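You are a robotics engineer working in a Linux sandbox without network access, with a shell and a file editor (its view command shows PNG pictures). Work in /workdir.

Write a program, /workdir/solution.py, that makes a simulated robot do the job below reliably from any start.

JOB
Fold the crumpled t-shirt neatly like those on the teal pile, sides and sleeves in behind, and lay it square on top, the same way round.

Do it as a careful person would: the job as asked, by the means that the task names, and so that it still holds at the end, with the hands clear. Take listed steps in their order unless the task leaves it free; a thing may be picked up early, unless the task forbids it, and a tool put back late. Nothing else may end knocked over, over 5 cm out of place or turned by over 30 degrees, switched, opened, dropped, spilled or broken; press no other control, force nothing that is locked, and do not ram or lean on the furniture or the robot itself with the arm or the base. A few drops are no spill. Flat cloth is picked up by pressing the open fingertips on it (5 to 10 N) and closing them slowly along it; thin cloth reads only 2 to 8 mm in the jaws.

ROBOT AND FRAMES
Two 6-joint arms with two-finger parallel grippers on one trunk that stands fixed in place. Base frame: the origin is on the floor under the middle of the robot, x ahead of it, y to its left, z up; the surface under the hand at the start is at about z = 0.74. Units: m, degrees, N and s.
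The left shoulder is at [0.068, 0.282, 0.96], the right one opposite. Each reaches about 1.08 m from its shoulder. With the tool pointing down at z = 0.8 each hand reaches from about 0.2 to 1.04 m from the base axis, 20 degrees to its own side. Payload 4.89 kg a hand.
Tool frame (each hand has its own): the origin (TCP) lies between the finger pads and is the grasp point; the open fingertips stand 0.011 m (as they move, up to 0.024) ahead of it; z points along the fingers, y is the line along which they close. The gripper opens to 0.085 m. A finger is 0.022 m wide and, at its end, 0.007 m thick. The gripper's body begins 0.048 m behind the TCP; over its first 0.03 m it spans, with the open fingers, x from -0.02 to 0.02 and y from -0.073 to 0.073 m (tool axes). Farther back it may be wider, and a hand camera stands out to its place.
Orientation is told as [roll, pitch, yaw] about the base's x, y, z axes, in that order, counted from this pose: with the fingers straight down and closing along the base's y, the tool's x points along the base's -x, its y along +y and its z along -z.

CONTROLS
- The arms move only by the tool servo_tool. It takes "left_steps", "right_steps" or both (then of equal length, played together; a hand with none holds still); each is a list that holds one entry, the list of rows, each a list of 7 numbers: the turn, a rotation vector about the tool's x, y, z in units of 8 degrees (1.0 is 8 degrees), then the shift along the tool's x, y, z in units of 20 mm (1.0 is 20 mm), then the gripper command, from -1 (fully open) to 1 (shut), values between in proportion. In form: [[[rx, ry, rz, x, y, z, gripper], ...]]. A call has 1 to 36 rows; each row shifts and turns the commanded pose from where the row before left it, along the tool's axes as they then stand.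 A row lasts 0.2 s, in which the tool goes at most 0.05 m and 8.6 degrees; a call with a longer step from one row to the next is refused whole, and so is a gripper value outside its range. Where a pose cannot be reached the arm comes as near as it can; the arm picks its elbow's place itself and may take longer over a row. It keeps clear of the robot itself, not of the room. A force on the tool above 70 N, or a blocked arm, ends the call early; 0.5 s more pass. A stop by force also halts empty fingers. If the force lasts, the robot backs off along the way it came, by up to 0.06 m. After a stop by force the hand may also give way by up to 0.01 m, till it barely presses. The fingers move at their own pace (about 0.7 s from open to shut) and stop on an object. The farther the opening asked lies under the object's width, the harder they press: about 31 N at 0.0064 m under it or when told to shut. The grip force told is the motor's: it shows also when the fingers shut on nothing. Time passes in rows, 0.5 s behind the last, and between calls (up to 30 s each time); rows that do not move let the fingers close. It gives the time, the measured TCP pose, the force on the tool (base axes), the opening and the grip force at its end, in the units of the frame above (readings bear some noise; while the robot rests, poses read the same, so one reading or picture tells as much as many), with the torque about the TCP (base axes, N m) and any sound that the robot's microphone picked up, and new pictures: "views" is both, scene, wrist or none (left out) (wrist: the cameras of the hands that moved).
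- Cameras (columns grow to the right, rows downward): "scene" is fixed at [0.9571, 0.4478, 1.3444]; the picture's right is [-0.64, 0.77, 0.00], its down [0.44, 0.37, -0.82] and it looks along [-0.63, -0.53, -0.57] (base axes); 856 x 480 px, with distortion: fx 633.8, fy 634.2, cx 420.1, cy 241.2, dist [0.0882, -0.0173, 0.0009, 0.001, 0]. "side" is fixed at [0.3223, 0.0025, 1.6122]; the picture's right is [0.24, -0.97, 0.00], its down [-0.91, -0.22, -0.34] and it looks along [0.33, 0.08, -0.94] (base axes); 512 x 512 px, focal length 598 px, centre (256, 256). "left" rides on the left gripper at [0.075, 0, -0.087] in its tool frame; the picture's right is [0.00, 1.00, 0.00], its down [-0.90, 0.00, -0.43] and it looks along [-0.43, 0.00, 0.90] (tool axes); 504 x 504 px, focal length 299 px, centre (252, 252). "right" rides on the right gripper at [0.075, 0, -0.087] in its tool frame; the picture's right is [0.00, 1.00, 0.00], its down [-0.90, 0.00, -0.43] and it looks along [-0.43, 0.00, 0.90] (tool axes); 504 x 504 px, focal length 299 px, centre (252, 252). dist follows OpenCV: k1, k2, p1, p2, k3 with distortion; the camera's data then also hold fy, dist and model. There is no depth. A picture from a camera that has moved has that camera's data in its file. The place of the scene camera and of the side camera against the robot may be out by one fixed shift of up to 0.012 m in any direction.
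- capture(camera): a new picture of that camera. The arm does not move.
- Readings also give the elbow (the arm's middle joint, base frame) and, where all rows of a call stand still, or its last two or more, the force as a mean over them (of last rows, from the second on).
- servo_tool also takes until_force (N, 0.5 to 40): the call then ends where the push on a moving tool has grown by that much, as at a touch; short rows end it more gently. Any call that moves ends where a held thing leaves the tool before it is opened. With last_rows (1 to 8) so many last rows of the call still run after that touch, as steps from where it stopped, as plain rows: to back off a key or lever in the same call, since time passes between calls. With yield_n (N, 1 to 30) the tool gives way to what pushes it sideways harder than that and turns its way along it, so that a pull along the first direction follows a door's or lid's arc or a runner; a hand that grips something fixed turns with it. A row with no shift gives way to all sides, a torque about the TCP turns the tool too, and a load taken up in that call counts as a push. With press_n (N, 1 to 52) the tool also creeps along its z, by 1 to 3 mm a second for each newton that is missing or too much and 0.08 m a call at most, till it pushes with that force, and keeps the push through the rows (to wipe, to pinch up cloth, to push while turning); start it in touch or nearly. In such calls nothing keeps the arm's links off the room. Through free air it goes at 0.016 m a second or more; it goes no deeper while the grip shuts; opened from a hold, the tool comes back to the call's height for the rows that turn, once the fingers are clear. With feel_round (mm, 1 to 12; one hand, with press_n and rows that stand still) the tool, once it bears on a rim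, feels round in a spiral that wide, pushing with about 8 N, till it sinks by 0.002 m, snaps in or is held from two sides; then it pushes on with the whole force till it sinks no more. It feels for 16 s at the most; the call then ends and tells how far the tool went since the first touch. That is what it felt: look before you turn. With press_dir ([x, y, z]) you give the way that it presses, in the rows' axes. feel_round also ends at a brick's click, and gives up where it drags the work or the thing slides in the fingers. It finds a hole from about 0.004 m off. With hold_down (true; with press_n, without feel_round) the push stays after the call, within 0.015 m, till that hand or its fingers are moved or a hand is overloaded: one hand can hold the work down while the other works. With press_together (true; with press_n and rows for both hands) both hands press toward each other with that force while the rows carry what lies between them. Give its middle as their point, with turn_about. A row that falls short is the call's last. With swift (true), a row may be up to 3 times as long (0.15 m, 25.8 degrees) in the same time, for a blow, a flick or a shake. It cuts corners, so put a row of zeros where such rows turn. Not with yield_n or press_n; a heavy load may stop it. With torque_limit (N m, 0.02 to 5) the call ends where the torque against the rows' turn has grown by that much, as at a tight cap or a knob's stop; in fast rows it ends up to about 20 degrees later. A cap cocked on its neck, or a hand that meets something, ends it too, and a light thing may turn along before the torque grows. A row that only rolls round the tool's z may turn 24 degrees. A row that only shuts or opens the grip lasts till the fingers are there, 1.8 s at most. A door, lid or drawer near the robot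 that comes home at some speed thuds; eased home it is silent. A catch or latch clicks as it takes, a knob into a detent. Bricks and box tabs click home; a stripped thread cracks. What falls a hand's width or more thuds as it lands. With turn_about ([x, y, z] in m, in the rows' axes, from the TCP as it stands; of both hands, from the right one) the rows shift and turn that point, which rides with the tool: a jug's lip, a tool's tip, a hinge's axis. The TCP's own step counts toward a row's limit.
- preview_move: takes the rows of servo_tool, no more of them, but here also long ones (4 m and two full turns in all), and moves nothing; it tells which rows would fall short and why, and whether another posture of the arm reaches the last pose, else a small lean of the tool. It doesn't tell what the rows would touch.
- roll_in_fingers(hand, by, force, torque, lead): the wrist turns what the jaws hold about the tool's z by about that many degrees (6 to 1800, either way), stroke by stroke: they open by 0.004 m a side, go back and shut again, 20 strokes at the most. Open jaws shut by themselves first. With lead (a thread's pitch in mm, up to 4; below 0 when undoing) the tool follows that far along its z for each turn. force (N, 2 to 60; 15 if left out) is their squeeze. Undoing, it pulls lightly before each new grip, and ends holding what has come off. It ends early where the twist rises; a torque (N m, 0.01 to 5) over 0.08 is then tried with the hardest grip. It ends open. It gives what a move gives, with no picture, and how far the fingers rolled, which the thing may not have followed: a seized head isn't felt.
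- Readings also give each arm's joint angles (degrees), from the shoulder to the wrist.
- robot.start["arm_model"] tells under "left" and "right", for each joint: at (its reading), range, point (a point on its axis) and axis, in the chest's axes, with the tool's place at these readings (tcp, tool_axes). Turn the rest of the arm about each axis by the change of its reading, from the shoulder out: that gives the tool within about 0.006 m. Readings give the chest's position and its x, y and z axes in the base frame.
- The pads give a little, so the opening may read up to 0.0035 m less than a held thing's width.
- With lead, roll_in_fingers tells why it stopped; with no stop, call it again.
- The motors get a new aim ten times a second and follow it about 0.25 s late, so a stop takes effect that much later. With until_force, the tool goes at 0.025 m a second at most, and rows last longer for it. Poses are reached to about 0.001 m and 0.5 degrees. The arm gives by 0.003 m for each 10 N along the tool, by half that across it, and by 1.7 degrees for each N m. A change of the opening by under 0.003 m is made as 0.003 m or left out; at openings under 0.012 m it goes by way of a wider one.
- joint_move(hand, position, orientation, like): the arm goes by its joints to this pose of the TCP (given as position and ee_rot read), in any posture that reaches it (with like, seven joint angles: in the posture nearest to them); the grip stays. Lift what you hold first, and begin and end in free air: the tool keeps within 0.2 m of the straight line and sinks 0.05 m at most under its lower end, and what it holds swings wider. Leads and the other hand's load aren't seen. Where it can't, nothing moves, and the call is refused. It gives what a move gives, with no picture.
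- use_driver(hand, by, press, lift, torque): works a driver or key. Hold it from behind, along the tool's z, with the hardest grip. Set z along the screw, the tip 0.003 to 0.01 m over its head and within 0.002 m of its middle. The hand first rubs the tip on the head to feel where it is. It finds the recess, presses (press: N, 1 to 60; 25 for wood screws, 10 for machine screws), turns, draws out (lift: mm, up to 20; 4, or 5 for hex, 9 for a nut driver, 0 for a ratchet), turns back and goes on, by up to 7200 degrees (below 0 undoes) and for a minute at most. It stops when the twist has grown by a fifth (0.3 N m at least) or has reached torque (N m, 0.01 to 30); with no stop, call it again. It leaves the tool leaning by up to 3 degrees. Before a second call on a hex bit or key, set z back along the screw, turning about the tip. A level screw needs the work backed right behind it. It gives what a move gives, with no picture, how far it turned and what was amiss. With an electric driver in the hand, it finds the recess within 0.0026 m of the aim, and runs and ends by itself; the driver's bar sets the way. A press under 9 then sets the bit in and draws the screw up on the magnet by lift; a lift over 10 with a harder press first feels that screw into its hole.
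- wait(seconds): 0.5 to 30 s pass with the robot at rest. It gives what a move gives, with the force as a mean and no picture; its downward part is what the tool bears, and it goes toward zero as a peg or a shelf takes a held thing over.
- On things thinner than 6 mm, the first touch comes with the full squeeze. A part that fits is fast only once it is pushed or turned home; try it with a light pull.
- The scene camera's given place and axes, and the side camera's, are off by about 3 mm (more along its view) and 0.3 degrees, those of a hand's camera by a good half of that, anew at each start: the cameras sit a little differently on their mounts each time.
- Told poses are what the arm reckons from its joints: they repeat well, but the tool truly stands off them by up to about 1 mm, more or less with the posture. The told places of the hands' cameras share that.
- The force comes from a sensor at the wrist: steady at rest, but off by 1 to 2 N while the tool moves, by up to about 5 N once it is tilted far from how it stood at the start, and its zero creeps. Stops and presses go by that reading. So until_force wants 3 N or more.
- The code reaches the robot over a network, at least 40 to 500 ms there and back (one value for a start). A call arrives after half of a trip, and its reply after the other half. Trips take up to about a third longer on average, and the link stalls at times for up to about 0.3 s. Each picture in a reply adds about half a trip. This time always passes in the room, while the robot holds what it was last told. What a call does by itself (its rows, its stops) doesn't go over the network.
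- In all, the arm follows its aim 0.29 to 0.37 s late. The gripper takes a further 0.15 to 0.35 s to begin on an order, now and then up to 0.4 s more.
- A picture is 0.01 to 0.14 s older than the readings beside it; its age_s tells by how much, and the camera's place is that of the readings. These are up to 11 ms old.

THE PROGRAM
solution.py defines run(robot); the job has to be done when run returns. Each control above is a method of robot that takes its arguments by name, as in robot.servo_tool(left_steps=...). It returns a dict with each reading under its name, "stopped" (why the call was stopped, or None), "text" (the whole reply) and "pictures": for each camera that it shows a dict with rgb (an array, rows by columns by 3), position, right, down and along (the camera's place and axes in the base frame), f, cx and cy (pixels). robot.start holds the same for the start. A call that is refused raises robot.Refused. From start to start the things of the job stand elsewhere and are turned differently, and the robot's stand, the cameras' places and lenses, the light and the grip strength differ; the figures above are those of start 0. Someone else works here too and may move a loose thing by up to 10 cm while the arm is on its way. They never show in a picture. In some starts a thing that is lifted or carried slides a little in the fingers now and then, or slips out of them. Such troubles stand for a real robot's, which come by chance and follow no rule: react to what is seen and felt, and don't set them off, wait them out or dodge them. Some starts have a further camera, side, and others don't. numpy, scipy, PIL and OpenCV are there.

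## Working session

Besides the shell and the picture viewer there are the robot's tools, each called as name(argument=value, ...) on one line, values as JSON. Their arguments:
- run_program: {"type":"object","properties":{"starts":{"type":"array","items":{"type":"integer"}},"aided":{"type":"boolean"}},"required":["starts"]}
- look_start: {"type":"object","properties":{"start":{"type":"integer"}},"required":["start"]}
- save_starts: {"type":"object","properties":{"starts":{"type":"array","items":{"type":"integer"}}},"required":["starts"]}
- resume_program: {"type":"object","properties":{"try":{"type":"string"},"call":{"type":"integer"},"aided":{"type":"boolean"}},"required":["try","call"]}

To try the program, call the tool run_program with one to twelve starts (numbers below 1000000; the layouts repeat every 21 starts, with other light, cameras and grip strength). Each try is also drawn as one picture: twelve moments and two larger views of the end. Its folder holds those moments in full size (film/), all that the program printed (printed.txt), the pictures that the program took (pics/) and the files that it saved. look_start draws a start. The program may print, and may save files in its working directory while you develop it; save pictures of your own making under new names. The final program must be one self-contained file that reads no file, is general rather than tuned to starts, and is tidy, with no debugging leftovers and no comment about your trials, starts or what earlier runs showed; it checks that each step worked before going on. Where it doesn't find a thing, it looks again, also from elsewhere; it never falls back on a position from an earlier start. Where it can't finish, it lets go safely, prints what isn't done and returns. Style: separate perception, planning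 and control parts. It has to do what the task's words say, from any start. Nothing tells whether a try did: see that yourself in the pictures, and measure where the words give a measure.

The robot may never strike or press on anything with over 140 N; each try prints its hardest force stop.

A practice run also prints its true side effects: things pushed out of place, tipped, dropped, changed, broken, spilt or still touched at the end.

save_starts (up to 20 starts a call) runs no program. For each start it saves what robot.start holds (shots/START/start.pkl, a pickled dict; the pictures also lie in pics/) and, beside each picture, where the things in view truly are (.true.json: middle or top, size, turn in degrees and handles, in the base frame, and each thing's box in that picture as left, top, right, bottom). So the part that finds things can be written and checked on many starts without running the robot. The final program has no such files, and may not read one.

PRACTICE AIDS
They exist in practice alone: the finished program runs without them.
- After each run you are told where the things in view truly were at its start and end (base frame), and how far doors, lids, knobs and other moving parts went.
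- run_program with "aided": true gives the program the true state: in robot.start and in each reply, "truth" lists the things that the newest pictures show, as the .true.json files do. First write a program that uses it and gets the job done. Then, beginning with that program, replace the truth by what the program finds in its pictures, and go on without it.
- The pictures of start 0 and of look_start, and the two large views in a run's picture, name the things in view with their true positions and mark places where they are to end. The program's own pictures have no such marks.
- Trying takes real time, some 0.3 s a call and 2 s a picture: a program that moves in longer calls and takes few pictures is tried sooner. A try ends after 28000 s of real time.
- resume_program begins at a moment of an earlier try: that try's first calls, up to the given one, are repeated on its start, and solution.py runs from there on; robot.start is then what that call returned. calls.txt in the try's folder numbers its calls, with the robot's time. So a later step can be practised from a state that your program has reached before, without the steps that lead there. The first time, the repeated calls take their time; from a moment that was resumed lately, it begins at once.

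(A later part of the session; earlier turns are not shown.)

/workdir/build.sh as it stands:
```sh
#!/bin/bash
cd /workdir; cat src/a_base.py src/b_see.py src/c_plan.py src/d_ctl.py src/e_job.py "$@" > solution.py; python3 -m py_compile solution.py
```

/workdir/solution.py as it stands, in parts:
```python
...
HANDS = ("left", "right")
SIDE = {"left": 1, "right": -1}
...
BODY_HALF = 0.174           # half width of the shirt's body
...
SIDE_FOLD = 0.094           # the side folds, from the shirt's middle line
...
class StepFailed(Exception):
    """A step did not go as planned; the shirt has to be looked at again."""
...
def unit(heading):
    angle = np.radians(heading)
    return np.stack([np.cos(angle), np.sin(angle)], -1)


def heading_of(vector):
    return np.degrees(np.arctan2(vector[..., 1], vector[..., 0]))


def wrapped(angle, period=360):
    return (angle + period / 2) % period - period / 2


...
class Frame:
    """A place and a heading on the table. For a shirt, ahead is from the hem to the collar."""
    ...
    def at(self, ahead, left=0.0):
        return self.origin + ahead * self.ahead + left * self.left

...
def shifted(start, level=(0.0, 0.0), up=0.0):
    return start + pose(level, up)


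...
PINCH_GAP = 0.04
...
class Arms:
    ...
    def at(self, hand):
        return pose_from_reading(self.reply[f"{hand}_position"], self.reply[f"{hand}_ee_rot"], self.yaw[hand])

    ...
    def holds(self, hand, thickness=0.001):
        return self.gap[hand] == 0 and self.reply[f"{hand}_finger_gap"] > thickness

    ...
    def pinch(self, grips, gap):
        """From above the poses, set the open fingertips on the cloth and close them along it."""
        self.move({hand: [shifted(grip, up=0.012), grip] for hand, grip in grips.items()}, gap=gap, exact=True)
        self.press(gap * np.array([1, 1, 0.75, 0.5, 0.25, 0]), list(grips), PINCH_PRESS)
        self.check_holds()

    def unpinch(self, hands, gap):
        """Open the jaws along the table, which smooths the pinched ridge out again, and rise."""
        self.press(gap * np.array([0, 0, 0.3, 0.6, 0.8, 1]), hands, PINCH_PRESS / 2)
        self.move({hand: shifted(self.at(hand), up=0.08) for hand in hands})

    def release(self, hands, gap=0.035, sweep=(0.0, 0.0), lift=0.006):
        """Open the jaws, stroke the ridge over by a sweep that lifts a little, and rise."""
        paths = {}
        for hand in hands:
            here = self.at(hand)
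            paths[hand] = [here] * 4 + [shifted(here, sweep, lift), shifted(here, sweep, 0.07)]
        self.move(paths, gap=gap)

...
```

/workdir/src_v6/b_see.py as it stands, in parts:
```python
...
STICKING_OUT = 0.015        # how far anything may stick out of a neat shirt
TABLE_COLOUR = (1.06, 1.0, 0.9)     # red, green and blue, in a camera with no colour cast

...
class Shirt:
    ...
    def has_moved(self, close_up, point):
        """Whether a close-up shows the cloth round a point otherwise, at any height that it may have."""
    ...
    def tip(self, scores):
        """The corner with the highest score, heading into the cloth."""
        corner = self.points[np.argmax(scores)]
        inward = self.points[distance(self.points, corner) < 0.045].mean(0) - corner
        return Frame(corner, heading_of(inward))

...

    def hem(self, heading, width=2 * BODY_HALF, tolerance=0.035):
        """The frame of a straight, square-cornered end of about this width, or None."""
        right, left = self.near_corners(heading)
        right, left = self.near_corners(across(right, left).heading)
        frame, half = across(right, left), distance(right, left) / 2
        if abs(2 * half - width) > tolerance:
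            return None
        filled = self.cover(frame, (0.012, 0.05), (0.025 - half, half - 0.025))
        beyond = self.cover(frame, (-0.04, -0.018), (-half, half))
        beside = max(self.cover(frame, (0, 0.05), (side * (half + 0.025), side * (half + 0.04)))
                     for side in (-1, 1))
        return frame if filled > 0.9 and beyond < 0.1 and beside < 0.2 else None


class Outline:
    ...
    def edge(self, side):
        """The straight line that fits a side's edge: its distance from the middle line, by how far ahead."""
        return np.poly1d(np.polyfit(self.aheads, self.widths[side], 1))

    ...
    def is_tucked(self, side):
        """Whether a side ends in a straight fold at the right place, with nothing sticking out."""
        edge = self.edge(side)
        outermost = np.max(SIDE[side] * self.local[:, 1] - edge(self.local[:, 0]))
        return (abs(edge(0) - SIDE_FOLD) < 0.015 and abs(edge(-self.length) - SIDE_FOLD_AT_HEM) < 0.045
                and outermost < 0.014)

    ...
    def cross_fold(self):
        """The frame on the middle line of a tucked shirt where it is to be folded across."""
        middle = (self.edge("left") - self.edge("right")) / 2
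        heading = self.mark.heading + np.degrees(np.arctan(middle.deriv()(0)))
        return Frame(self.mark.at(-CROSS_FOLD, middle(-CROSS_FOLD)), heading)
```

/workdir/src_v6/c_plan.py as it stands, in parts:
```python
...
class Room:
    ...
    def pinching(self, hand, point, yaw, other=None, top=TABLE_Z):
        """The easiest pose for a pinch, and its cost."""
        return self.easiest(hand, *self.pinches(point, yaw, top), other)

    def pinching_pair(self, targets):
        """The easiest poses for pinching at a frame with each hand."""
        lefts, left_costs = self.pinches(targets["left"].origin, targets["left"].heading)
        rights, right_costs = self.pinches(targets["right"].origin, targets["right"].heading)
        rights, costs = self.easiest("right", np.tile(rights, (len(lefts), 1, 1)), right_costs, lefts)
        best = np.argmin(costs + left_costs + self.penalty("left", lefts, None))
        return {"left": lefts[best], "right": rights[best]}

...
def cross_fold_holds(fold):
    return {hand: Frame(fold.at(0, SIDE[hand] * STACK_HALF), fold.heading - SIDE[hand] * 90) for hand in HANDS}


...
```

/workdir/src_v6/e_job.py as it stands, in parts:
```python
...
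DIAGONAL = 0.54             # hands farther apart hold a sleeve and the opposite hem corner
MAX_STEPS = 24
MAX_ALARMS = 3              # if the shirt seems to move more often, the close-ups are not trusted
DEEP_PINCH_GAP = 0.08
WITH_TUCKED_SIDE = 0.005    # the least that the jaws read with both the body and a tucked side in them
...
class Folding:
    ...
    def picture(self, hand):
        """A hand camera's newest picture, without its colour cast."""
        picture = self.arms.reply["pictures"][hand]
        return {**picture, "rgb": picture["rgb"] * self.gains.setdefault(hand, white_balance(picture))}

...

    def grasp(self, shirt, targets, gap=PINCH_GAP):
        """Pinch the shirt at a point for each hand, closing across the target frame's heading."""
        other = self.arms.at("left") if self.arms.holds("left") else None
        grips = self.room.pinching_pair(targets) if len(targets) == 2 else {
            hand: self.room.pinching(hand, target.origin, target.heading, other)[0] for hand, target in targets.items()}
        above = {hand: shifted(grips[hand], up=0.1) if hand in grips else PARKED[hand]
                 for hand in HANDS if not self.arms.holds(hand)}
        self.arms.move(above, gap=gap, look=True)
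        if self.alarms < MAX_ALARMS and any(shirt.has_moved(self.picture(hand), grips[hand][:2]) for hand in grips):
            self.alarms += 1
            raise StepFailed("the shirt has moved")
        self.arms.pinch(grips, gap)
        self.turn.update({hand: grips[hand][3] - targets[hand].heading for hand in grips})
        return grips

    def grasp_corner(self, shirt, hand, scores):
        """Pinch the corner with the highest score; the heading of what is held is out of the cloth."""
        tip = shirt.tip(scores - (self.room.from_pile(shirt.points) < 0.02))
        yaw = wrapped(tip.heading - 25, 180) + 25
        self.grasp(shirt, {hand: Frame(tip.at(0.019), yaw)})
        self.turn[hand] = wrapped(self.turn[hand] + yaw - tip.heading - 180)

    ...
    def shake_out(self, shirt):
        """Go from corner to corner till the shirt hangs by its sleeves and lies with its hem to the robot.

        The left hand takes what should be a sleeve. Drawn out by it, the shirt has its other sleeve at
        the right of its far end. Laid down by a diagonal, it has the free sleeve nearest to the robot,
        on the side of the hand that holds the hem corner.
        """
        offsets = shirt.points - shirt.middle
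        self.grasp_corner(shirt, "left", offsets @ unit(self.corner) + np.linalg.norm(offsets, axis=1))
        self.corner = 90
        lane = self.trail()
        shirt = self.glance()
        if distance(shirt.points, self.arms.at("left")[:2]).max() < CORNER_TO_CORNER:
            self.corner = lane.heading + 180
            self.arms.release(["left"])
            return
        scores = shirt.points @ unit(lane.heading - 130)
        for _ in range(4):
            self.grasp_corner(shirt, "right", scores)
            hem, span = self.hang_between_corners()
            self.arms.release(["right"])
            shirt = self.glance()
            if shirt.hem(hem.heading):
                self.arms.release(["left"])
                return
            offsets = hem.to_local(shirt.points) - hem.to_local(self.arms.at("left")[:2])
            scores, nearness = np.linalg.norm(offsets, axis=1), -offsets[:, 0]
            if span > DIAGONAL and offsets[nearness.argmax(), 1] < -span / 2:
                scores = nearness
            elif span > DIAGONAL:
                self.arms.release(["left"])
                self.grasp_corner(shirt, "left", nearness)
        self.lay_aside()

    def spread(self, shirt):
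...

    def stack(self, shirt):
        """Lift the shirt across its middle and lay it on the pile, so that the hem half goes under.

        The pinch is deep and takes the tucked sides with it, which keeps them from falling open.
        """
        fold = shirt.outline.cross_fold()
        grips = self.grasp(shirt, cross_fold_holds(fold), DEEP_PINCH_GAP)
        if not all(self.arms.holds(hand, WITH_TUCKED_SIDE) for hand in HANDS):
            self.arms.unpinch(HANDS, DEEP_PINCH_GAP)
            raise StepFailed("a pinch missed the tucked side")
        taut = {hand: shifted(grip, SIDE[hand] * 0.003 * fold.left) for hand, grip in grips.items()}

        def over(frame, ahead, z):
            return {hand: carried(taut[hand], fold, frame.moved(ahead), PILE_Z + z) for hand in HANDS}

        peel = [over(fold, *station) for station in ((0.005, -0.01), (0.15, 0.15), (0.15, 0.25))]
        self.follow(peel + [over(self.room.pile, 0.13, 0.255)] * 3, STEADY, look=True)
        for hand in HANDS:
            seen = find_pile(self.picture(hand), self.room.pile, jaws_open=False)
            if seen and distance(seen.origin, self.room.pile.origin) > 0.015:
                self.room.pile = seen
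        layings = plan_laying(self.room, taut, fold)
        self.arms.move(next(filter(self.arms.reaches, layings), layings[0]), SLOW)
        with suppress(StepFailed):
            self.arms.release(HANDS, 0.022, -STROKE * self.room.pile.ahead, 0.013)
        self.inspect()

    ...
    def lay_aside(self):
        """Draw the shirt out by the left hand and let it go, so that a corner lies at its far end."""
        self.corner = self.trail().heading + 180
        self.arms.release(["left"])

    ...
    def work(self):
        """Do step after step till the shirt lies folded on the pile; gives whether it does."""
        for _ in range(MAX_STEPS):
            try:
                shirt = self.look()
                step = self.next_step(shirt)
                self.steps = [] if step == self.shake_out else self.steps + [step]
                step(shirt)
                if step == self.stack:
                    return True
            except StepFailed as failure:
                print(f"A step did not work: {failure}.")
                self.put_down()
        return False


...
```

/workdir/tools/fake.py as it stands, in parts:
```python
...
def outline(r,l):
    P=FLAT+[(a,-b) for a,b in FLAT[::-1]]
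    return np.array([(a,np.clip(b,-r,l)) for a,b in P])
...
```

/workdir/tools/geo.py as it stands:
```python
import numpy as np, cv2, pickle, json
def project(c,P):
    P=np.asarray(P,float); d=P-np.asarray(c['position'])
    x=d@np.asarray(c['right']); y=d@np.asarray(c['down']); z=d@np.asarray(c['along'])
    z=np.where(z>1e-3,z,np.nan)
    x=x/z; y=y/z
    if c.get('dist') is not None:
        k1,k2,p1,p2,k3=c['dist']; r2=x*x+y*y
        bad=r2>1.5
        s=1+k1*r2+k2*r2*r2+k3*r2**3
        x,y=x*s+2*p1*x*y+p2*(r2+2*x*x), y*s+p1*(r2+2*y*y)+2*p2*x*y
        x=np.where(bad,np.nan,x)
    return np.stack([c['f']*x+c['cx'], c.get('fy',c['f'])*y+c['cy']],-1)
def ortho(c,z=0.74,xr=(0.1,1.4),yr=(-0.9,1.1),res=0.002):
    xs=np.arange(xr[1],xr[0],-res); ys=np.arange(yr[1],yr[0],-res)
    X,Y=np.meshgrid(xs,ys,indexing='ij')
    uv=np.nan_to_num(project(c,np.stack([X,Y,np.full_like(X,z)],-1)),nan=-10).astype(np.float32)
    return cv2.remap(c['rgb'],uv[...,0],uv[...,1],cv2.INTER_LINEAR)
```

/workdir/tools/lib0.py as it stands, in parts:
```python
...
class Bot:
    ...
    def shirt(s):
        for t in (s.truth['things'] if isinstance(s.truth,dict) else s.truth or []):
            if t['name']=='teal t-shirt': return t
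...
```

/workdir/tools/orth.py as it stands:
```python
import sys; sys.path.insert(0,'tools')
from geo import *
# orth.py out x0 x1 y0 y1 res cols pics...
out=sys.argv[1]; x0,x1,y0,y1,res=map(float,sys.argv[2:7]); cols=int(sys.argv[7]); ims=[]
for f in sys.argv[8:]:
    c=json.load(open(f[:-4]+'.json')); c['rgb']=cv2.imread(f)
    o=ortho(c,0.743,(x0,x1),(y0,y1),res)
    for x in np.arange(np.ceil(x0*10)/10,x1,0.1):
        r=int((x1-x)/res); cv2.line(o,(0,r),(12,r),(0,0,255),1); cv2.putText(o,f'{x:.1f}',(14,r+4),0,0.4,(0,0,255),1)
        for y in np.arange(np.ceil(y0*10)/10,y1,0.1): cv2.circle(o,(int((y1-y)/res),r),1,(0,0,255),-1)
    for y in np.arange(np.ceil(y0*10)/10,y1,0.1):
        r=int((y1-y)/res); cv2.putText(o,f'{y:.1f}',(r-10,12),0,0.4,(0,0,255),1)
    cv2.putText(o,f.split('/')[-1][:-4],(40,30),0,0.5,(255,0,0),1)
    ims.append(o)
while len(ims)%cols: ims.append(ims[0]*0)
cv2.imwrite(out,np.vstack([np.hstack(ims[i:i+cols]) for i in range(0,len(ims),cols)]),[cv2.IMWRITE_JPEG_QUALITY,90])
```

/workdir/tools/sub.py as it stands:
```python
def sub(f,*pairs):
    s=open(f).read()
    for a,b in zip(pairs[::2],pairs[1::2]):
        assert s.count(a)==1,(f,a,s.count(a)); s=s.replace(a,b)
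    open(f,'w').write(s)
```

```bash
cd /workdir; grep -E '^\[(4[0-9]|5[0-9]|6[0-9]|7[0-6])\]' runs/031_start22/printed.txt | cut -c1-220; ls runs/031_start22/pics | head -60 | tr '\n' ' '; cat tools/hist.py; cat tools/sub.py; cat tools/ends.py; cat tools/fake.py
```

```text
[40] work/shake_out/glance t=193.4 real=2460 l [0.885, 0.54, 0.794] [0, 0, 90] F0 g3.5 | r [0.613, 0.043, 1.305] [14, -4, 0] F1 g85.1 
[41] work/shake_out/release t=196.5 real=2470 l [0.886, 0.54, 0.865] [0, 0, 90] F0 g35.7 | r [0.613, 0.044, 1.304] [14, -4, 0] F1 g85.1 
[42] work/look/look t=200.3 real=2473 l [0.677, 0.293, 1.305] [0, 1, 0] F1 g85.1 | r [0.73, -0.077, 1.175] [0, 4, 0] F1 g85.1 
[43] work/spread/grasp t=204.2 real=2476 l [0.627, 0.441, 0.868] [0, 0, -8] F0 g40.3 | r [0.588, 0.155, 0.867] [0, 0, -8] F0 g40.3 
[44] work/spread/grasp/pinch t=206.4 real=2480 l [0.628, 0.443, 0.768] [0, 0, -8] F1 g40.3 | r [0.588, 0.157, 0.768] [0, 0, -8] F0 g40.3 
[45] work/spread/grasp/pinch/press t=214.9 real=2515 l [0.628, 0.442, 0.767] [0, 0, -8] F8 g4.6 | r [0.588, 0.158, 0.767] [1, 0, -8] F7 g3.2 
[46] work/spread t=222.4 real=2547 l [0.786, 0.415, 1.268] [0, -6, 0] F0 g4.6 | r [0.773, 0.163, 1.262] [29, -31, -8] F1 g2.8 
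[47] work/spread/stretch t=225.6 real=2557 l [0.786, 0.414, 1.268] [0, -6, 0] F1 g4.6 | r [0.773, 0.116, 1.26] [29, -31, -8] F2 g2.8 stopped in row 12 (right hand): the force on the tool changed by as much as was asked; 
[48] work/spread t=234.0 real=2590 l [0.559, 0.432, 0.768] [0, 0, 0] F3 g4.6 | r [0.56, 0.154, 0.769] [0, 0, 0] F1 g2.8 
[49] work/spread/unpinch/press t=241.8 real=2617 l [0.56, 0.433, 0.766] [0, 0, 0] F1 g44.4 | r [0.56, 0.152, 0.766] [0, 0, 0] F1 g44.4 
[50] work/spread/unpinch t=243.3 real=2621 l [0.559, 0.432, 0.847] [0, 0, 0] F1 g44.4 | r [0.56, 0.153, 0.845] [0, 0, 0] F1 g44.4 
[51] work/look/look t=246.7 real=2623 l [0.7, 0.294, 1.305] [0, 0, 0] F1 g85.1 | r [0.732, -0.076, 1.175] [0, 3, 0] F1 g85.1 
[52] work/tuck_right/grasp_side/grasp t=250.8 real=2626 l [0.898, 0.221, 0.867] [0, 0, 2] F1 g39.9 | r [0.559, 0.2, 0.868] [4, -4, 2] F0 g39.5 
[53] work/tuck_right/grasp_side/grasp/pinch t=252.8 real=2629 l [0.898, 0.221, 0.769] [0, 0, 3] F1 g39.9 | r [0.563, 0.202, 0.768] [0, 0, 2] F1 g39.9 
[54] work/tuck_right/grasp_side/grasp/pinch/press t=265.9 real=2680 l [0.899, 0.221, 0.766] [0, 0, 3] F6 g3.2 | r [0.564, 0.202, 0.767] [0, 0, 2] F6 g3.2 
[55] work/tuck_right t=282.0 real=2777 l [0.944, 0.402, 0.912] [0, 0, 25] F2 g3.2 | r [0.594, 0.235, 0.911] [9, 4, 26] F2 g2.8 
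[56] work/tuck_right t=284.7 real=2794 l [1.007, 0.258, 0.779] [-7, -10, 26] F1 g3.2 | r [0.659, 0.092, 0.78] [0, 0, 25] F2 g2.8 
[57] work/tuck_right/release t=287.9 real=2812 l [1.016, 0.237, 0.848] [-10, -15, 26] F1 g20.3 | r [0.669, 0.069, 0.85] [0, 0, 25] F1 g19.9 
[58] work/look/look t=291.6 real=2817 l [0.721, 0.308, 1.304] [0, -2, 0] F1 g85.1 | r [0.728, -0.076, 1.175] [0, 3, 0] F1 g85.1 
[59] work/tuck_left/grasp_side/grasp t=295.7 real=2821 l [0.934, 0.401, 0.869] [0, 0, 24] F1 g40.3 | r [0.598, 0.246, 0.867] [0, 0, 24] F0 g40.3 
[60] work/tuck_left/grasp_side/grasp/pinch t=297.8 real=2825 l [0.933, 0.4, 0.768] [0, 0, 24] F1 g40.3 | r [0.598, 0.246, 0.769] [0, 0, 24] F1 g40.3 
[61] work/tuck_left/grasp_side/grasp/pinch/press t=310.4 real=2908 l [0.934, 0.4, 0.766] [0, 0, 24] F6 g4.6 | r [0.598, 0.246, 0.766] [0, 0, 24] F5 g2.8 
[62] work/tuck_left t=315.1 real=2937 l [0.935, 0.402, 0.776] [0, 0, 25] F1 g4.6 | r [0.597, 0.244, 0.775] [0, 0, 24] F0 g2.8 
[63] work/tuck_left/release t=317.9 real=2952 l [0.925, 0.424, 0.845] [0, 0, 25] F1 g19.9 | r [0.587, 0.268, 0.845] [0, 0, 24] F0 g19.6 
[64] work/look/look t=321.5 real=2957 l [0.716, 0.247, 1.305] [0, -6, 0] F1 g85.1 | r [0.732, -0.074, 1.176] [0, 3, 0] F0 g85.1 
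[65] work/draw_nearer/grasp t=325.4 real=2961 l [0.48, 0.361, 1.126] [0, 0, 0] F1 g40.3 | r [0.631, 0.159, 0.868] [0, 0, 26] F1 g40.9 
[66] work/draw_nearer/grasp/pinch t=327.4 real=2965 l [0.48, 0.361, 1.126] [0, 0, 0] F1 g40.3 | r [0.631, 0.16, 0.769] [0, 0, 27] F0 g40.9 
[67] work/draw_nearer/grasp/pinch/press t=335.4 real=3011 l [0.479, 0.361, 1.126] [0, 0, 0] F1 g40.3 | r [0.631, 0.161, 0.767] [0, -1, 27] F5 g6.6 
[68] work/draw_nearer t=338.3 real=3027 l [0.48, 0.361, 1.126] [0, 0, 0] F1 g40.3 | r [0.537, 0.111, 0.77] [0, 0, 27] F1 g3.8 
[69] work/draw_nearer/release t=341.3 real=3039 l [0.48, 0.361, 1.126] [0, 0, 0] F1 g40.3 | r [0.537, 0.111, 0.839] [0, 0, 27] F1 g35.3 
[70] work/look/look t=344.7 real=3043 l [0.695, 0.228, 1.305] [0, -2, 0] F1 g85.1 | r [0.733, -0.076, 1.175] [0, 4, 0] F0 g85.1 
[71] work/stack/grasp t=349.8 real=3048 l [0.698, 0.263, 0.868] [0, 0, -64] F1 g80.5 | r [0.75, 0.153, 0.867] [-6, -1, 117] F0 g80.1 
[72] work/stack/grasp/pinch t=352.0 real=3051 l [0.699, 0.263, 0.769] [0, 0, -64] F1 g80.5 | r [0.752, 0.155, 0.768] [0, 0, 116] F0 g80.1 
[73] work/stack/grasp/pinch/press t=357.8 real=3094 l [0.7, 0.262, 0.767] [0, 0, -64] F5 g3.8 | r [0.752, 0.155, 0.769] [0, 0, 116] F5 g6.6 
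[74] work/stack/unpinch/press t=361.7 real=3117 l [0.699, 0.262, 0.762] [0, 0, -64] F1 g80.1 | r [0.752, 0.155, 0.76] [0, 0, 116] F0 g80.8 
[75] work/stack/unpinch t=363.1 real=3123 l [0.699, 0.262, 0.841] [0, 0, -64] F0 g80.1 | r [0.752, 0.155, 0.839] [0, 0, 116] F1 g80.5 
[76] work/put_down/let_go t=364.4 real=3124 l [0.699, 0.262, 0.842] [0, 0, -64] F0 g80.1 | r [0.752, 0.155, 0.84] [0, 0, 117] F0 g80.5 
000_left.json 000_left.png 000_right.json 000_right.png 000_scene.json 000_scene.png 000_side.json 000_side.png 001_left.json 001_left.png 001_right.json 001_right.png 002_left.json 002_left.png 002_right.json 002_right.png 004_left.json 004_left.png 004_right.json 004_right.png 012_right.json 012_right.png 014_right.json 014_right.png 025_right.json 025_right.png 027_right.json 027_right.png 039_right.json 039_right.png 041_right.json 041_right.png 052_right.json 052_right.png 053_right.json 053_right.png 063_right.json 063_right.png 065_left.json 065_left.png 065_right.json 065_right.png 067_left.json 067_left.png 067_right.json 067_right.png 077_left.json 077_left.png 077_right.json 077_right.png 079_left.json 079_left.png 079_right.json 079_right.png 087_left.json 087_left.png 087_right.json 087_right.png 088_left.json 088_left.png # hist.py run first_pic last_pic : top views of all looks and glances
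import sys,glob,json,re,subprocess
run=sys.argv[1]; a,b=int(sys.argv[2]),int(sys.argv[3])
T=open(f'runs/{run}/printed.txt').read(); near=float(re.search(r'ROOM (\S+)',T)[1]); left=float(re.search(r'ROOM \S+ \S+ (\S+)',T)[1])
F=[f for f in sorted(glob.glob(f'runs/{run}/pics/*_left.png')+glob.glob(f'runs/{run}/pics/*_right.png')) if a<=int(f.split('/')[-1][:3])<=b and json.load(open(f[:-4]+'.json'))['position'][2]>1.33]
F=[f for i,f in enumerate(F) if not(i+1<len(F) and 'left' in f and 'left' in F[i+1] and int(F[i+1].split('/')[-1][:3])-int(f.split('/')[-1][:3])<3)]
print(len(F))
subprocess.run(['python','tools/orth.py','view/a.jpg',str(near-0.04),str(near+0.6),str(left-0.95),str(left-0.17),'0.0025','5']+F[:25])
def sub(f,*pairs):
    s=open(f).read()
    for a,b in zip(pairs[::2],pairs[1::2]):
        assert s.count(a)==1,(f,a,s.count(a)); s=s.replace(a,b)
    open(f,'w').write(s)
import sys,glob,re; sys.path.insert(0,'tools')
from geo import *
ims=[]
def pic(d,T):
    F=sorted(glob.glob(f'runs/{d}/pics/*_right.png'))
    t=re.findall(r'inspect t=(\S+).*?\| r \[(.*?)\]',T)
    if 'Not done' not in T or not t: return F[-1]
    P=np.array(eval(t[-1][1]))
    return next(f for f in F if 1.2<json.load(open(f[:-4]+'.json'))['position'][2]<1.3 and int(f[-13:-10])>60)
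for d in sys.argv[1:]:
    T=open(f'runs/{d}/printed.txt').read(); m=re.findall(r'INSPECT \w+ pile \(\[(.*?)\], (.*?)\)',T)
    if not m: continue
    p=np.array(eval(m[-1][0])); h=float(m[-1][1]); f=pic(d,T)
    c=json.load(open(f[:-4]+'.json')); c['rgb']=cv2.imread(f); H=0.23; res=0.0008
    o=ortho(c,0.8,(p[0]-H,p[0]+H),(p[1]-H,p[1]+H),res); n=o.shape[0]
    o=cv2.warpAffine(o,cv2.getRotationMatrix2D((n/2,n/2),-h,1),(n,n)); k=int(0.165/res); o=o[n//2-k:n//2+k,n//2-k:n//2+k].copy()
    g=np.clip(o*(100/np.median(o[k-60:k+60,k-60:k+60,1])),0,255).astype(np.uint8)
    for a,b,col in((.122,.1075,(0,0,255)),):
        cv2.rectangle(g,(int(k-b/res),int(k-a/res)),(int(k+b/res),int(k+a/res)),col,1)
    cv2.putText(g,d,(3,14),0,0.5,(255,0,0),1); ims.append(g)
cols=3 if len(ims)>4 else len(ims) if len(ims)<4 else 2
while len(ims)%cols: ims.append(ims[0]*0)
cv2.imwrite('view/a.jpg',np.vstack([np.hstack(ims[i:i+cols]) for i in range(0,len(ims),cols)]))
"""kinematic stand-in with scripted shirt states: python3 tools/fake.py [layouts]"""
import sys,io,contextlib
exec(open('solution.py').read())
exec([l for l in open('tools/t8.py') if l.startswith('LAY=')][0])
FLAT=[(0,.174),(.283,.174),(.28,.215),(.365,.255),(.415,.147),(.455,.065),(.467,.05),(.455,0)]
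def outline(r,l):
    P=FLAT+[(a,-b) for a,b in FLAT[::-1]]
    return np.array([(a,np.clip(b,-r,l)) for a,b in P])
class Fake:
    class Refused(Exception): pass
    def __init__(s,lay):
        x0,px,py,a,w=lay; s.room=Room(x0,x0+.76,w,Frame((px,py),a)); s.t=0; s.worst=[]
        s.p={'left':np.array([.6,.32,1.0]),'right':np.array([.54,-.15,1.05])}; s.R={h:DOWNWARD.copy() for h in HANDS}; s.g={h:.085 for h in HANDS}; s.yaw={h:0 for h in HANDS}
        c=Frame((px+.03,py+.33),0); s.poly=c.to_table([(0,.146),(.1,.04),(.08,-.12),(-.03,-.1),(-.12,0)]); s.mark=None; s.start=s.rep([])
    def pic(s,h):
        R=s.R[h]; c=dict(position=s.p[h]+R@[.075,0,-.087],right=R[:,1],down=R@[-.9026,0,-.4305],along=R@[-.4305,0,.9026],f=299.,cx=252.,cy=252.)
        im=np.full((504,504,3),(150,110,60),np.uint8); r=s.room
        def px(P,z):
            d=np.column_stack([P,np.full(len(P),z)])-c['position']; k=np.maximum(d@c['along'],0.02)
            return np.int32(np.stack([252+299*(d@c['right'])/k,252+299*(d@c['down'])/k],1)*4)
        def dense(P): P=np.array(P); return np.vstack([np.linspace(a,b,30) for a,b in zip(P,np.roll(P,-1,0))])
        def ink(m,z):
            cv2.polylines(im,[px(m.to_table(ZIGZAG),z)],False,(220,220,210),3,cv2.LINE_AA,2); cv2.fillPoly(im,[px(m.to_table(LETTERING),z)],(200,210,200),cv2.LINE_AA,2)
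        cv2.fillPoly(im,[px(dense([(r.near,r.left),(r.far,r.left),(r.far,r.left-1.26),(r.near,r.left-1.26)]),.74)],(200,195,180),8,2)
        cv2.fillPoly(im,[px(dense(s.poly),.745)],(55,120,122),8,2)
        if s.mark: ink(s.mark,.745)
        cv2.fillPoly(im,[px(dense(r.pile.to_table([(.11,.1),(.11,-.1),(-.12,-.1),(-.12,.1)])),.779)],(55,120,122),8,2); ink(r.pile.moved(*PILE_PRINT),.779)
        c['rgb']=im; return c
    def rep(s,cams):
        d={'t':round(s.t,1),'stopped':None,'text':'','pictures':{c:s.pic(c) for c in cams}}
        for h in HANDS: d.update({h+'_position':s.p[h].round(4).tolist(),h+'_ee_rot':Rotation.from_matrix(s.R[h]@DOWNWARD).as_euler('xyz',degrees=True).round(1).tolist(),h+'_force':[0,0,0],h+'_finger_gap':max(s.g[h],.007)})
        return d
    def preview_move(s,**k): return {'text':'every row is in reach'}
    def servo_tool(s,**k):
        H=[h for h in HANDS if h+'_steps' in k]
        n=len(k[H[0]+'_steps'][0]); assert 1<=n<=36; worst={}
        if 'until_force' in k: n=min(n,8)
        at=lambda h:pose_from_reading(s.p[h],Rotation.from_matrix(s.R[h]@DOWNWARD).as_euler('xyz',degrees=True),s.yaw[h])
        for i in range(n):
            for h in H:
                r=np.array(k[h+'_steps'][0][i]); assert np.linalg.norm(r[3:6])*.02<=0.05 and np.linalg.norm(r[:3])*8<=8.6 and abs(r[6])<=1,r
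                s.p[h]=s.p[h]+s.R[h]@r[3:6]*.02; s.R[h]=s.R[h]@Rotation.from_rotvec(r[:3]*8,degrees=True).as_matrix(); s.g[h]=(1-r[6])*.0425
                s.yaw[h]=at(h)[3]
            for h in H:
                q=at(h); worst.setdefault(h,[]).append((float(s.room.slack(h,q)),q.round(2).tolist()))
                worst.setdefault('pile',[]).append((max(float(s.room.from_pile(q[:2]))-.015,q[2]-PILE_Z),q.round(2).tolist()))
            worst.setdefault('arms',[]).append((float(Posture('left',at('left')).clearance(Posture('right',at('right')))),at('left').round(2).tolist()+at('right').round(2).tolist()))
        for h,w in worst.items():
            if min(w)[0]<0.0: print('LOW',h,round(min(w)[0],3),min(w)[1])
        s.t+=0.2*n+.7
        return s.rep(H if k.get('views') else [])
def after(name,fn):
    old=getattr(Folding,name)
    def new(self,*a,**k):
        r=old(self,*a,**k); fn(self); return r
    new.__name__=name; setattr(Folding,name,new)
def lay(f,r,l,mark=True): W.poly=f.to_table(outline(r,l)); W.mark=f.moved(HEM_TO_PRINT,.004) if mark else None
def cone(j): W.poly=plan_trail(j.room).to_table([(.54,0),(.2,.1),(.02,0.03),(.1,-.02),(.04,-.1),(.3,-.08)])
after('trail',cone)
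after('hang_between_corners',lambda j:lay(plan_spread(j.room).moved(0.02),1,1,False))
def spr(j):
    f=plan_spread(j.room); cut=0.487-j.room.run_ahead(f,.15,HANG_Z+.02,.487); lay(f.moved(-cut),1,1); L=f.to_local(W.poly); L[:,0]=np.maximum(L[:,0],0); W.poly=f.to_table(L)
after('spread',spr)
after('tuck_right',lambda j:lay(Frame(LAST[0].origin,LAST[0].heading+3),.099,1))
after('tuck_left',lambda j:lay(Frame(LAST[0].at(0,.012),LAST[0].heading+2),.099,.099))
_dn=Folding.draw_nearer
def draw_nearer(self,shirt):
    f=shirt.outline.cross_fold(); d=(plan_drawing(self.room,f)+.015)*f.ahead; _dn(self,shirt); W.poly=np.vstack([np.linspace(a,b,40) for a,b in zip(W.poly,np.roll(W.poly,-1,0))])-d; W.poly[:,0]=np.maximum(W.poly[:,0],W.room.near-0.003); W.mark=Frame(W.mark.origin-d,W.mark.heading)
Folding.draw_nearer=draw_nearer
verbose='-v' in sys.argv
for k in [int(a) for a in sys.argv[1:] if a!='-v'] or LAY:
    W=Fake(LAY[k]); out=io.StringIO()
    try:
        with contextlib.redirect_stdout(out): run(W)
    finally:
        L=out.getvalue().split('\n'); print('== layout',k,'t',round(W.t))
        for i,l in enumerate(L):
            if verbose: print(l[:190])
            elif l.startswith('LOW'): print(l,'@',next(m for m in L[i:]+['[ ?'] if m[:1]=='[').split()[1])
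            elif 'did not work' in l or 'draw ' in l or 'PLAN' in l or 'Not done' in l: print(l)
```

```bash
cd /workdir; cat > tools/sp2.py <<'E'
import sys,re,glob,numpy as np
for run in sys.argv[1:]:
  for d in sorted(glob.glob(f'runs/{run}_*')):
    try: L=open(d+'/printed.txt').read().split('\n')
    except: continue
    last=None
    for i,l in enumerate(L):
        if l.startswith('SHIRT'): last=l
        if 'work/spread/stretch' in l:
            P=[np.array(eval(p)) for p in re.findall(r'[lr] \[([^\]]*)\]',l)]
            C=np.array(eval(re.search(r'corners (\[\[.*?\]\])',last)[1]))
            nx=[m for m in L[i:] if m.startswith('SHIRT') or 'OUTLINE' in m][:2]
            o=nx[1] if len(nx)>1 and 'OUTLINE' in nx[1] else ''
            print(d[5:].ljust(12),last.split()[2],'w %.3f'%np.linalg.norm(C[0]-C[1]),'span %.3f'%np.linalg.norm(P[0]-P[1]),re.sub(r'tucked \w+|OUTLINE|collar|out \S+','',o))
E
python3 tools/sp2.py 026 027 029 031; python3 tools/hist.py 031_start22 60 130
```

```text
026_start13  0.128 w 0.327 span 0.307     0.116 length 0.361 spread True | left print 0.199 hem 0.162 min 0.168   | right print 0.200 hem 0.151 min 0.151  
026_start17  0.13 w 0.328 span 0.308     0.106 length 0.233 spread True | left print 0.201 hem 0.160 min 0.162   | right print 0.196 hem 0.144 min 0.143  
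026_start17  0.107 w 0.329 span 0.304     0.110 length 0.211 spread True | left print 0.196 hem 0.140 min 0.144   | right print 0.203 hem 0.175 min 0.175  
026_start2   0.135 w 0.338 span 0.307     0.120 length 0.356 spread True | left print 0.204 hem 0.165 min 0.172   | right print 0.193 hem 0.152 min 0.152  
026_start20  0.132 w 0.332 span 0.295     0.119 length 0.358 spread True | left print 0.178 hem 0.169 min 0.164   | right print 0.193 hem 0.148 min 0.150  
026_start6   0.127 w 0.341 span 0.317     0.113 length 0.213 spread True | left print 0.212 hem 0.164 min 0.167   | right print 0.199 hem 0.146 min 0.148  
026_start8   0.127 w 0.326 span 0.298     0.114 length 0.262 spread True | left print 0.185 hem 0.169 min 0.162   | right print 0.186 hem 0.126 min 0.124  
027_start11  0.133 w 0.328 span 0.282     0.111 length 0.359 spread True | left print 0.203 hem 0.159 min 0.171   | right print 0.187 hem 0.154 min 0.158  
027_start15  0.127 w 0.337 span 0.292     0.110 length 0.358 spread True | left print 0.197 hem 0.160 min 0.168   | right print 0.194 hem 0.155 min 0.158  
027_start2   0.13 w 0.334 span 0.286     0.120 length 0.360 spread True | left print 0.198 hem 0.164 min 0.170   | right print 0.192 hem 0.148 min 0.150  
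027_start5   0.125 w 0.334 span 0.292     0.115 length 0.359 spread True | left print 0.198 hem 0.157 min 0.158   | right print 0.189 hem 0.154 min 0.160  
027_start7   0.117 w 0.337 span 0.295     0.111 length 0.357 spread True | left print 0.191 hem 0.158 min 0.165   | right print 0.195 hem 0.152 min 0.155  
027_start9   0.13 w 0.318 span 0.291     0.121 length 0.358 spread True | left print 0.198 hem 0.163 min 0.169   | right print 0.188 hem 0.153 min 0.157  
029_start10  0.131 w 0.325 span 0.299     0.120 length 0.356 spread True | left print 0.195 hem 0.163 min 0.163   | right print 0.194 hem 0.149 min 0.154  
029_start14  0.133 w 0.346 span 0.311     0.111 length 0.338 spread True | left print 0.198 hem 0.160 min 0.160   | right print 0.183 hem 0.160 min 0.157  
029_start14  0.12 w 0.338 span 0.305     0.117 length 0.324 spread True | left print 0.203 hem 0.155 min 0.158   | right print 0.193 hem 0.163 min 0.164  
029_start19  0.122 w 0.318 span 0.278     0.121 length 0.356 spread True | left print 0.183 hem 0.152 min 0.157   | right print 0.193 hem 0.160 min 0.167  
029_start19  0.13 w 0.328 span 0.288 
029_start19  0.121 w 0.317 span 0.270     0.116 length 0.356 spread True | left print 0.195 hem 0.171 min 0.175   | right print 0.187 hem 0.119 min 0.131  
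029_start19  0.109 w 0.329 span 0.297 
029_start2   0.131 w 0.336 span 0.292     0.120 length 0.359 spread True | left print 0.199 hem 0.165 min 0.167   | right print 0.196 hem 0.148 min 0.150  
029_start4   0.136 w 0.345 span 0.323     0.112 length 0.207 spread True | left print 0.201 hem 0.164 min 0.170   | right print 0.197 hem 0.150 min 0.155  
029_start7   0.135 w 0.345 span 0.299     0.113 length 0.359 spread True | left print 0.201 hem 0.157 min 0.166   | right print 0.189 hem 0.157 min 0.165  
029_start7   0.132 w 0.340 span 0.305     0.115 length 0.358 spread True | left print 0.192 hem 0.163 min 0.170   | right print 0.195 hem 0.155 min 0.164  
031_start21  0.126 w 0.332 span 0.293     0.118 length 0.362 spread True | left print 0.194 hem 0.161 min 0.167   | right print 0.189 hem 0.156 min 0.157  
031_start22  0.12 w 0.322 span 0.298     0.120 length 0.309 spread True | left print 0.195 hem 0.143 min 0.146   | right print 0.183 hem 0.138 min 0.146  
031_start22  0.087 w 0.366 span 0.366     0.120 length 0.329 spread False | left print 0.226 hem 0.097 min 0.125   | right print 0.228 hem 0.142 min 0.153  
031_start23  0.131 w 0.339 span 0.305     0.112 length 0.362 spread True | left print 0.204 hem 0.168 min 0.172   | right print 0.196 hem 0.152 min 0.154  
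031_start24  0.135 w 0.345 span 0.311     0.113 length 0.362 spread True | left print 0.200 hem 0.163 min 0.170   | right print 0.194 hem 0.160 min 0.164  
031_start25  0.136 w 0.345 span 0.318     0.116 length 0.198 spread True | left print 0.201 hem 0.174 min 0.174   | right print 0.195 hem 0.148 min 0.148  
031_start27  0.132 w 0.339 span 0.319     0.109 length 0.217 spread True | left print 0.206 hem 0.154 min 0.159   | right print 0.198 hem 0.161 min 0.165  
031_start31  0.119 w 0.334 span 0.312     0.113 length 0.359 spread True | left print 0.198 hem 0.159 min 0.167   | right print 0.190 hem 0.160 min 0.157  
031_start33  0.127 w 0.335 span 0.311     0.112 length 0.341 spread True | left print 0.203 hem 0.157 min 0.158   | right print 0.194 hem 0.156 min 0.160  
031_start37  0.131 w 0.345 span 0.318     0.112 length 0.358 spread True | left print 0.208 hem 0.166 min 0.176   | right print 0.192 hem 0.156 min 0.162  
031_start38  0.125 w 0.324 span 0.313     0.117 length 0.231 spread True | left print 0.202 hem 0.157 min 0.158   | right print 0.196 hem 0.144 min 0.148  
031_start39  0.132 w 0.337 span 0.312     0.117 length 0.359 spread True | left print 0.199 hem 0.167 min 0.170   | right print 0.196 hem 0.150 min 0.156  
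031_start40  0.121 w 0.316 span 0.286     0.122 length 0.356 spread True | left print 0.191 hem 0.141 min 0.152   | right print 0.199 hem 0.163 min 0.172  
8
```

View /workdir/view/a.jpg

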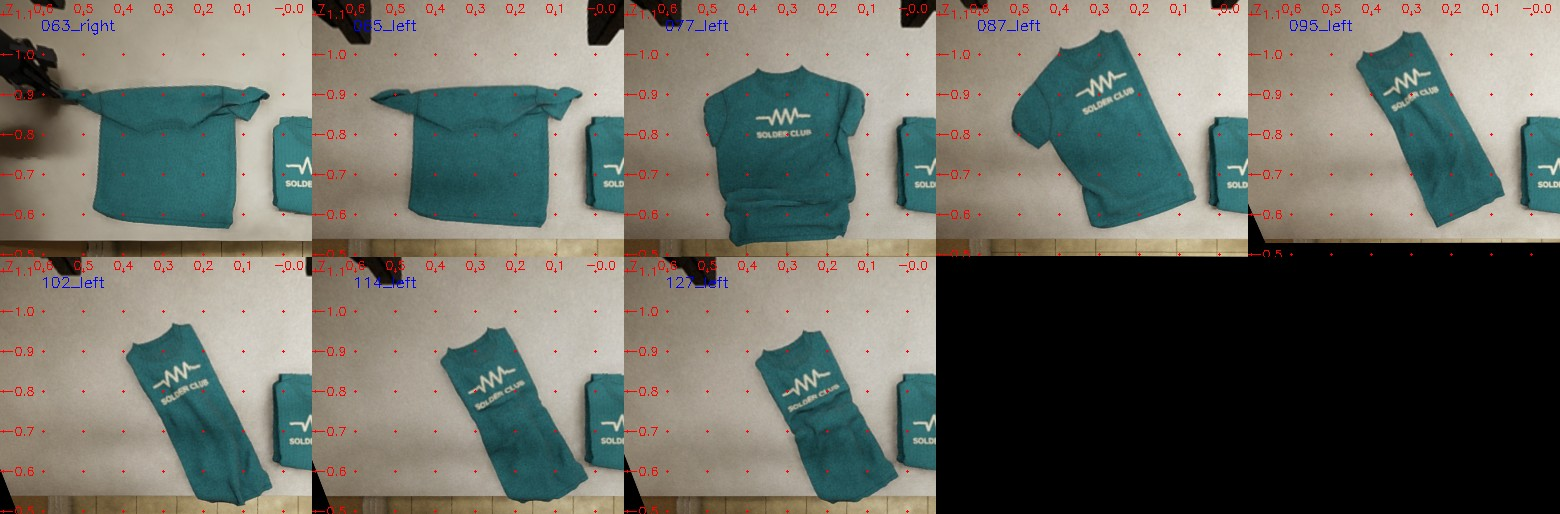

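```bash
cd /workdir; cat > /tmp/e.py <<'E'
import sys; sys.path.insert(0,'tools')
from sub import sub
sub('src/e_job.py',
'''MAX_STEPS = 24
''','''MAX_STEPS = 40
MAX_HANGS = 8
LAST_FRESH_START = 1200     # s; later on, the shirt is not shaken out anew
''',
'''        other = self.arms.at("left") if self.arms.holds("left") else None
        grips = self.room.pinching_pair(targets) if len(targets) == 2 else {
            hand: self.room.pinching(hand, target.origin, target.heading, other)[0] for hand, target in targets.items()}
''','''        grips = self.room.pinching_pair(targets) if len(targets) == 2 else {
            hand: self.room.pinching(hand, target.origin, target.heading, self.busy_left())[0]
            for hand, target in targets.items()}
''',
'''        if self.alarms < MAX_ALARMS and any(shirt.has_moved(self.picture(hand), grips[hand][:2]) for hand in grips):
''','''        moved = any(shirt.has_moved(self.picture(hand), grip[:2]) for hand, grip in grips.items())
        if moved and self.alarms < MAX_ALARMS:
''',
'''    def grasp(self, shirt, targets, gap=PINCH_GAP):
''','''    def busy_left(self):
        """The left hand's pose while it holds the shirt, else None."""
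        return self.arms.at("left") if self.arms.holds("left") else None

    def grasp(self, shirt, targets, gap=PINCH_GAP):
''',
'''        yaw = wrapped(tip.heading - 25, 180) + 25
        self.grasp(shirt, {hand: Frame(tip.at(0.019), yaw)})
''','''        point = tip.at(0.019)
        yaw = self.room.corner_yaw(hand, point, tip.heading, self.busy_left())
        self.grasp(shirt, {hand: Frame(point, yaw)})
''',
'''        The left hand takes what should be a sleeve. Drawn out by it, the shirt has its other sleeve at
        the right of its far end. Laid down by a diagonal, it has the free sleeve nearest to the robot,
        on the side of the hand that holds the hem corner.
''','''        The left hand takes what should be a sleeve. Drawn out by it, the shirt has its other sleeve at
        the right of its far end. If that fails, the right hand takes ever farther corners, till the hands
        hold a diagonal. Laid down by that, the shirt has the free sleeve nearest to the robot, on the side
        of the hand that holds the hem corner.
''',
'''        scores = shirt.points @ unit(lane.heading - 130)
        for _ in range(4):
''','''        scores, widest = shirt.points @ unit(lane.heading - 130), 0.0
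        for _ in range(MAX_HANGS):
''',
'''            scores, nearness = np.linalg.norm(offsets, axis=1), -offsets[:, 0]
            if span > DIAGONAL and offsets[nearness.argmax(), 1] < -span / 2:
                scores = nearness
            elif span > DIAGONAL:
                self.arms.release(["left"])
                self.grasp_corner(shirt, "left", nearness)
        self.lay_aside()
''','''            nearest = offsets[:, 0].argmin()
            if widest + 0.005 < span <= DIAGONAL:
                scores, widest = np.linalg.norm(offsets, axis=1), span
            elif offsets[nearest, 1] < -span / 2:
                scores, widest = -offsets[:, 0], 0.0
            else:
                self.corner = heading_of(shirt.points[nearest] - shirt.middle)
                self.arms.release(["left"])
                return
        self.lay_aside()
''',
'''    def stack(self, shirt):
        """Lift the shirt across its middle and lay it on the pile, so that the hem half goes under.

        The pinch is deep and takes the tucked sides with it, which keeps them from falling open.
        """
        fold = shirt.outline.cross_fold()
        grips = self.grasp(shirt, cross_fold_holds(fold), DEEP_PINCH_GAP)
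        if not all(self.arms.holds(hand, WITH_TUCKED_SIDE) for hand in HANDS):
            self.arms.unpinch(HANDS, DEEP_PINCH_GAP)
            raise StepFailed("a pinch missed the tucked side")
        taut''','''    def grasp_cross_fold(self, shirt, fold):
        """Pinch so deep that the tucked sides come along, which keeps them from falling open.

        A hand that has missed its tucked side pinches once more, nearer to the edge.
        """
        grips = self.grasp(shirt, cross_fold_holds(fold), DEEP_PINCH_GAP)
        for hand in HANDS:
            if not self.arms.holds(hand, WITH_TUCKED_SIDE):
                self.arms.unpinch([hand], DEEP_PINCH_GAP)
                grips[hand] = shifted(grips[hand], SIDE[hand] * 0.018 * fold.left)
                self.arms.pinch({hand: grips[hand]}, DEEP_PINCH_GAP)
        return grips

    def stack(self, shirt):
        """Lift the shirt across its middle and lay it on the pile, so that the hem half goes under."""
        fold = shirt.outline.cross_fold()
        grips = self.grasp_cross_fold(shirt, fold)
        taut''',
'''                self.steps = [] if step == self.shake_out''','''                if step in (self.take_off, self.shake_out) and self.arms.reply["t"] > LAST_FRESH_START:
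                    break
                self.steps = [] if step == self.shake_out''')
sub('src/c_plan.py',
'''    def pinching_pair(self, targets):
''','''    def corner_yaw(self, hand, point, inward, other):
        """The yaw for closing across a corner, turned aside only if the hand would not get there."""
        skews = np.array([0, 30, -30, 55, -55])
        yaws = wrapped(inward - 25, 180) + 25 + skews
        costs = self.pinching(hand, np.tile(point, (len(yaws), 1)), yaws, other)[1]
        return yaws[np.argmin(costs + 2 * np.sqrt(abs(skews)))]

    def pinching_pair(self, targets):
''')
sub('src/b_see.py',
'''    def hem(self, heading, width=2 * BODY_HALF, tolerance=0.035):
        """The frame of a straight, square-cornered end of about this width, or None."""
''','''    def hem(self, heading):
        """The frame of the hem, if the shirt lies open with a straight end away from a heading, or None."""
''',
'''        if abs(2 * half - width) > tolerance:
''','''        if self.area < OPEN_AREA or abs(half - BODY_HALF) > 0.0175:
''',
'''TABLE_COLOUR = ''','''OPEN_AREA = 0.095           # the least that the shirt covers when its body lies open
TABLE_COLOUR = ''',
'abs(edge(0) - SIDE_FOLD) < 0.015','abs(edge(0) - SIDE_FOLD) < 0.02')
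E
python3 /tmp/e.py; ./build.sh; awk 'length>110{print FILENAME":"FNR": "length}' src/[a-e]_*.py | wc -l;  awk 'length>118{print FILENAME":"FNR": "length}' src/[a-e]_*.py; python3 - <<'E'
import re
s=open('/workdir/solution.py').read()
for n in set(re.findall(r'^([A-Z_]+)(?:, ([A-Z_]+))* =',s,re.M)):
    for m in n:
        if m and len(re.findall(r'\b'+m+r'\b',s))<2: print('unused',m)
for n in set(re.findall(r'def (\w+)',s)):
    if len(re.findall(r'\b'+n+r'\b',s))<2: print('unused',n)
E
python3 -m pyflakes solution.py
```

```text
15
src/c_plan.py:85: 120
src/d_ctl.py:55: 120
src/e_job.py:333: 120
python3.13: No module named pyflakes
```

```bash
cd /workdir; awk 'length>110{print FILENAME":"FNR": "$0}' src/[a-e]_*.py; grep -n '\.hem(' src/*.py
```

```text
src/b_see.py:68:         teal = (redness + 1.3 * np.maximum(0, self.blueness - 0.97) < 0.75) & (self.blueness > 0.5) & (green > 8)
src/c_plan.py:85:             margins.append(np.maximum(arm.camera[..., 2] - PILE_Z - 0.005, self.from_pile(arm.camera[..., :2]) - 0.025))
src/c_plan.py:138:         """The poses with both fingertips on the cloth at a point, closing about across the yaw, and their costs.
src/c_plan.py:271:         moments = [(2, {hand: (middle, 0.015 + SIDE[hand] * STACK_HALF, None, -SIDE[hand] * 90) for hand in HANDS}),
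src/c_plan.py:280:     return {hand: Frame(fold.at(0, SIDE[hand] * STACK_HALF), fold.heading - SIDE[hand] * 90) for hand in HANDS}
src/c_plan.py:298:         stations = [(0.13, 0.24, 0), (0.126, 0.205, 0.2 * lean), (-0.06, 0.04, 0.9 * lean), (-0.09, 0.02, lean)]
src/c_plan.py:299:         paths = {hand: [carried(grip, fold, room.pile.moved(ahead), PILE_Z + z, tilt) for ahead, z, tilt in stations]
src/d_ctl.py:55:         legs = [np.linspace(start, goal, count + 1)[1:] for start, goal, count in zip(waypoints, waypoints[1:], counts)]
src/d_ctl.py:58:             wanted = {hand: np.vstack([path[0], self.room.over_pile(path[1:])]) for hand, path in knots.items()}
src/d_ctl.py:60:                 knots[hand] = self.room.along(hand, wanted[hand], knots.get(OTHER[hand], self.at(OTHER[hand])))
src/d_ctl.py:118:         self.move({hand: [shifted(grip, up=0.012), grip] for hand, grip in grips.items()}, gap=gap, exact=True)
src/d_ctl.py:138:         paths = {hand: shifted(self.at(hand), travel[:, None] * unit(heading_of(self.at(hand) - self.at(other))))
src/e_job.py:123:         path = [shifted(here, up=max(0.0, 1.0 - here[2]))] + [pose(lane.at(ahead), z, yaw) for ahead, z in stations]
src/e_job.py:218:         """Pinch a side's fold line at the shoulder and at the hem; gives the frame of that line at the hem."""
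src/e_job.py:333:                 self.follow([{"left": pose(lane.at(0.5), 1.05), "right": pose(lane.at(0.06), z, self.arms.yaw["right"])}
src/e_job.py:170:            if shirt.hem(hem.heading):
src/e_job.py:190:        hem = shirt.hem(0)
src/e_job.py:358:        if shirt.hem(0) and not face_down:
src/z_dev.py:17:    print('SHIRT area',round(s.area,3),'whole',s.whole,'mark',fs(s.mark),'hem',fs(s.hem(0)),'corners',np.round(s.near_corners(0),3).tolist(),'pile',fs(job.room.pile),flush=True)
```

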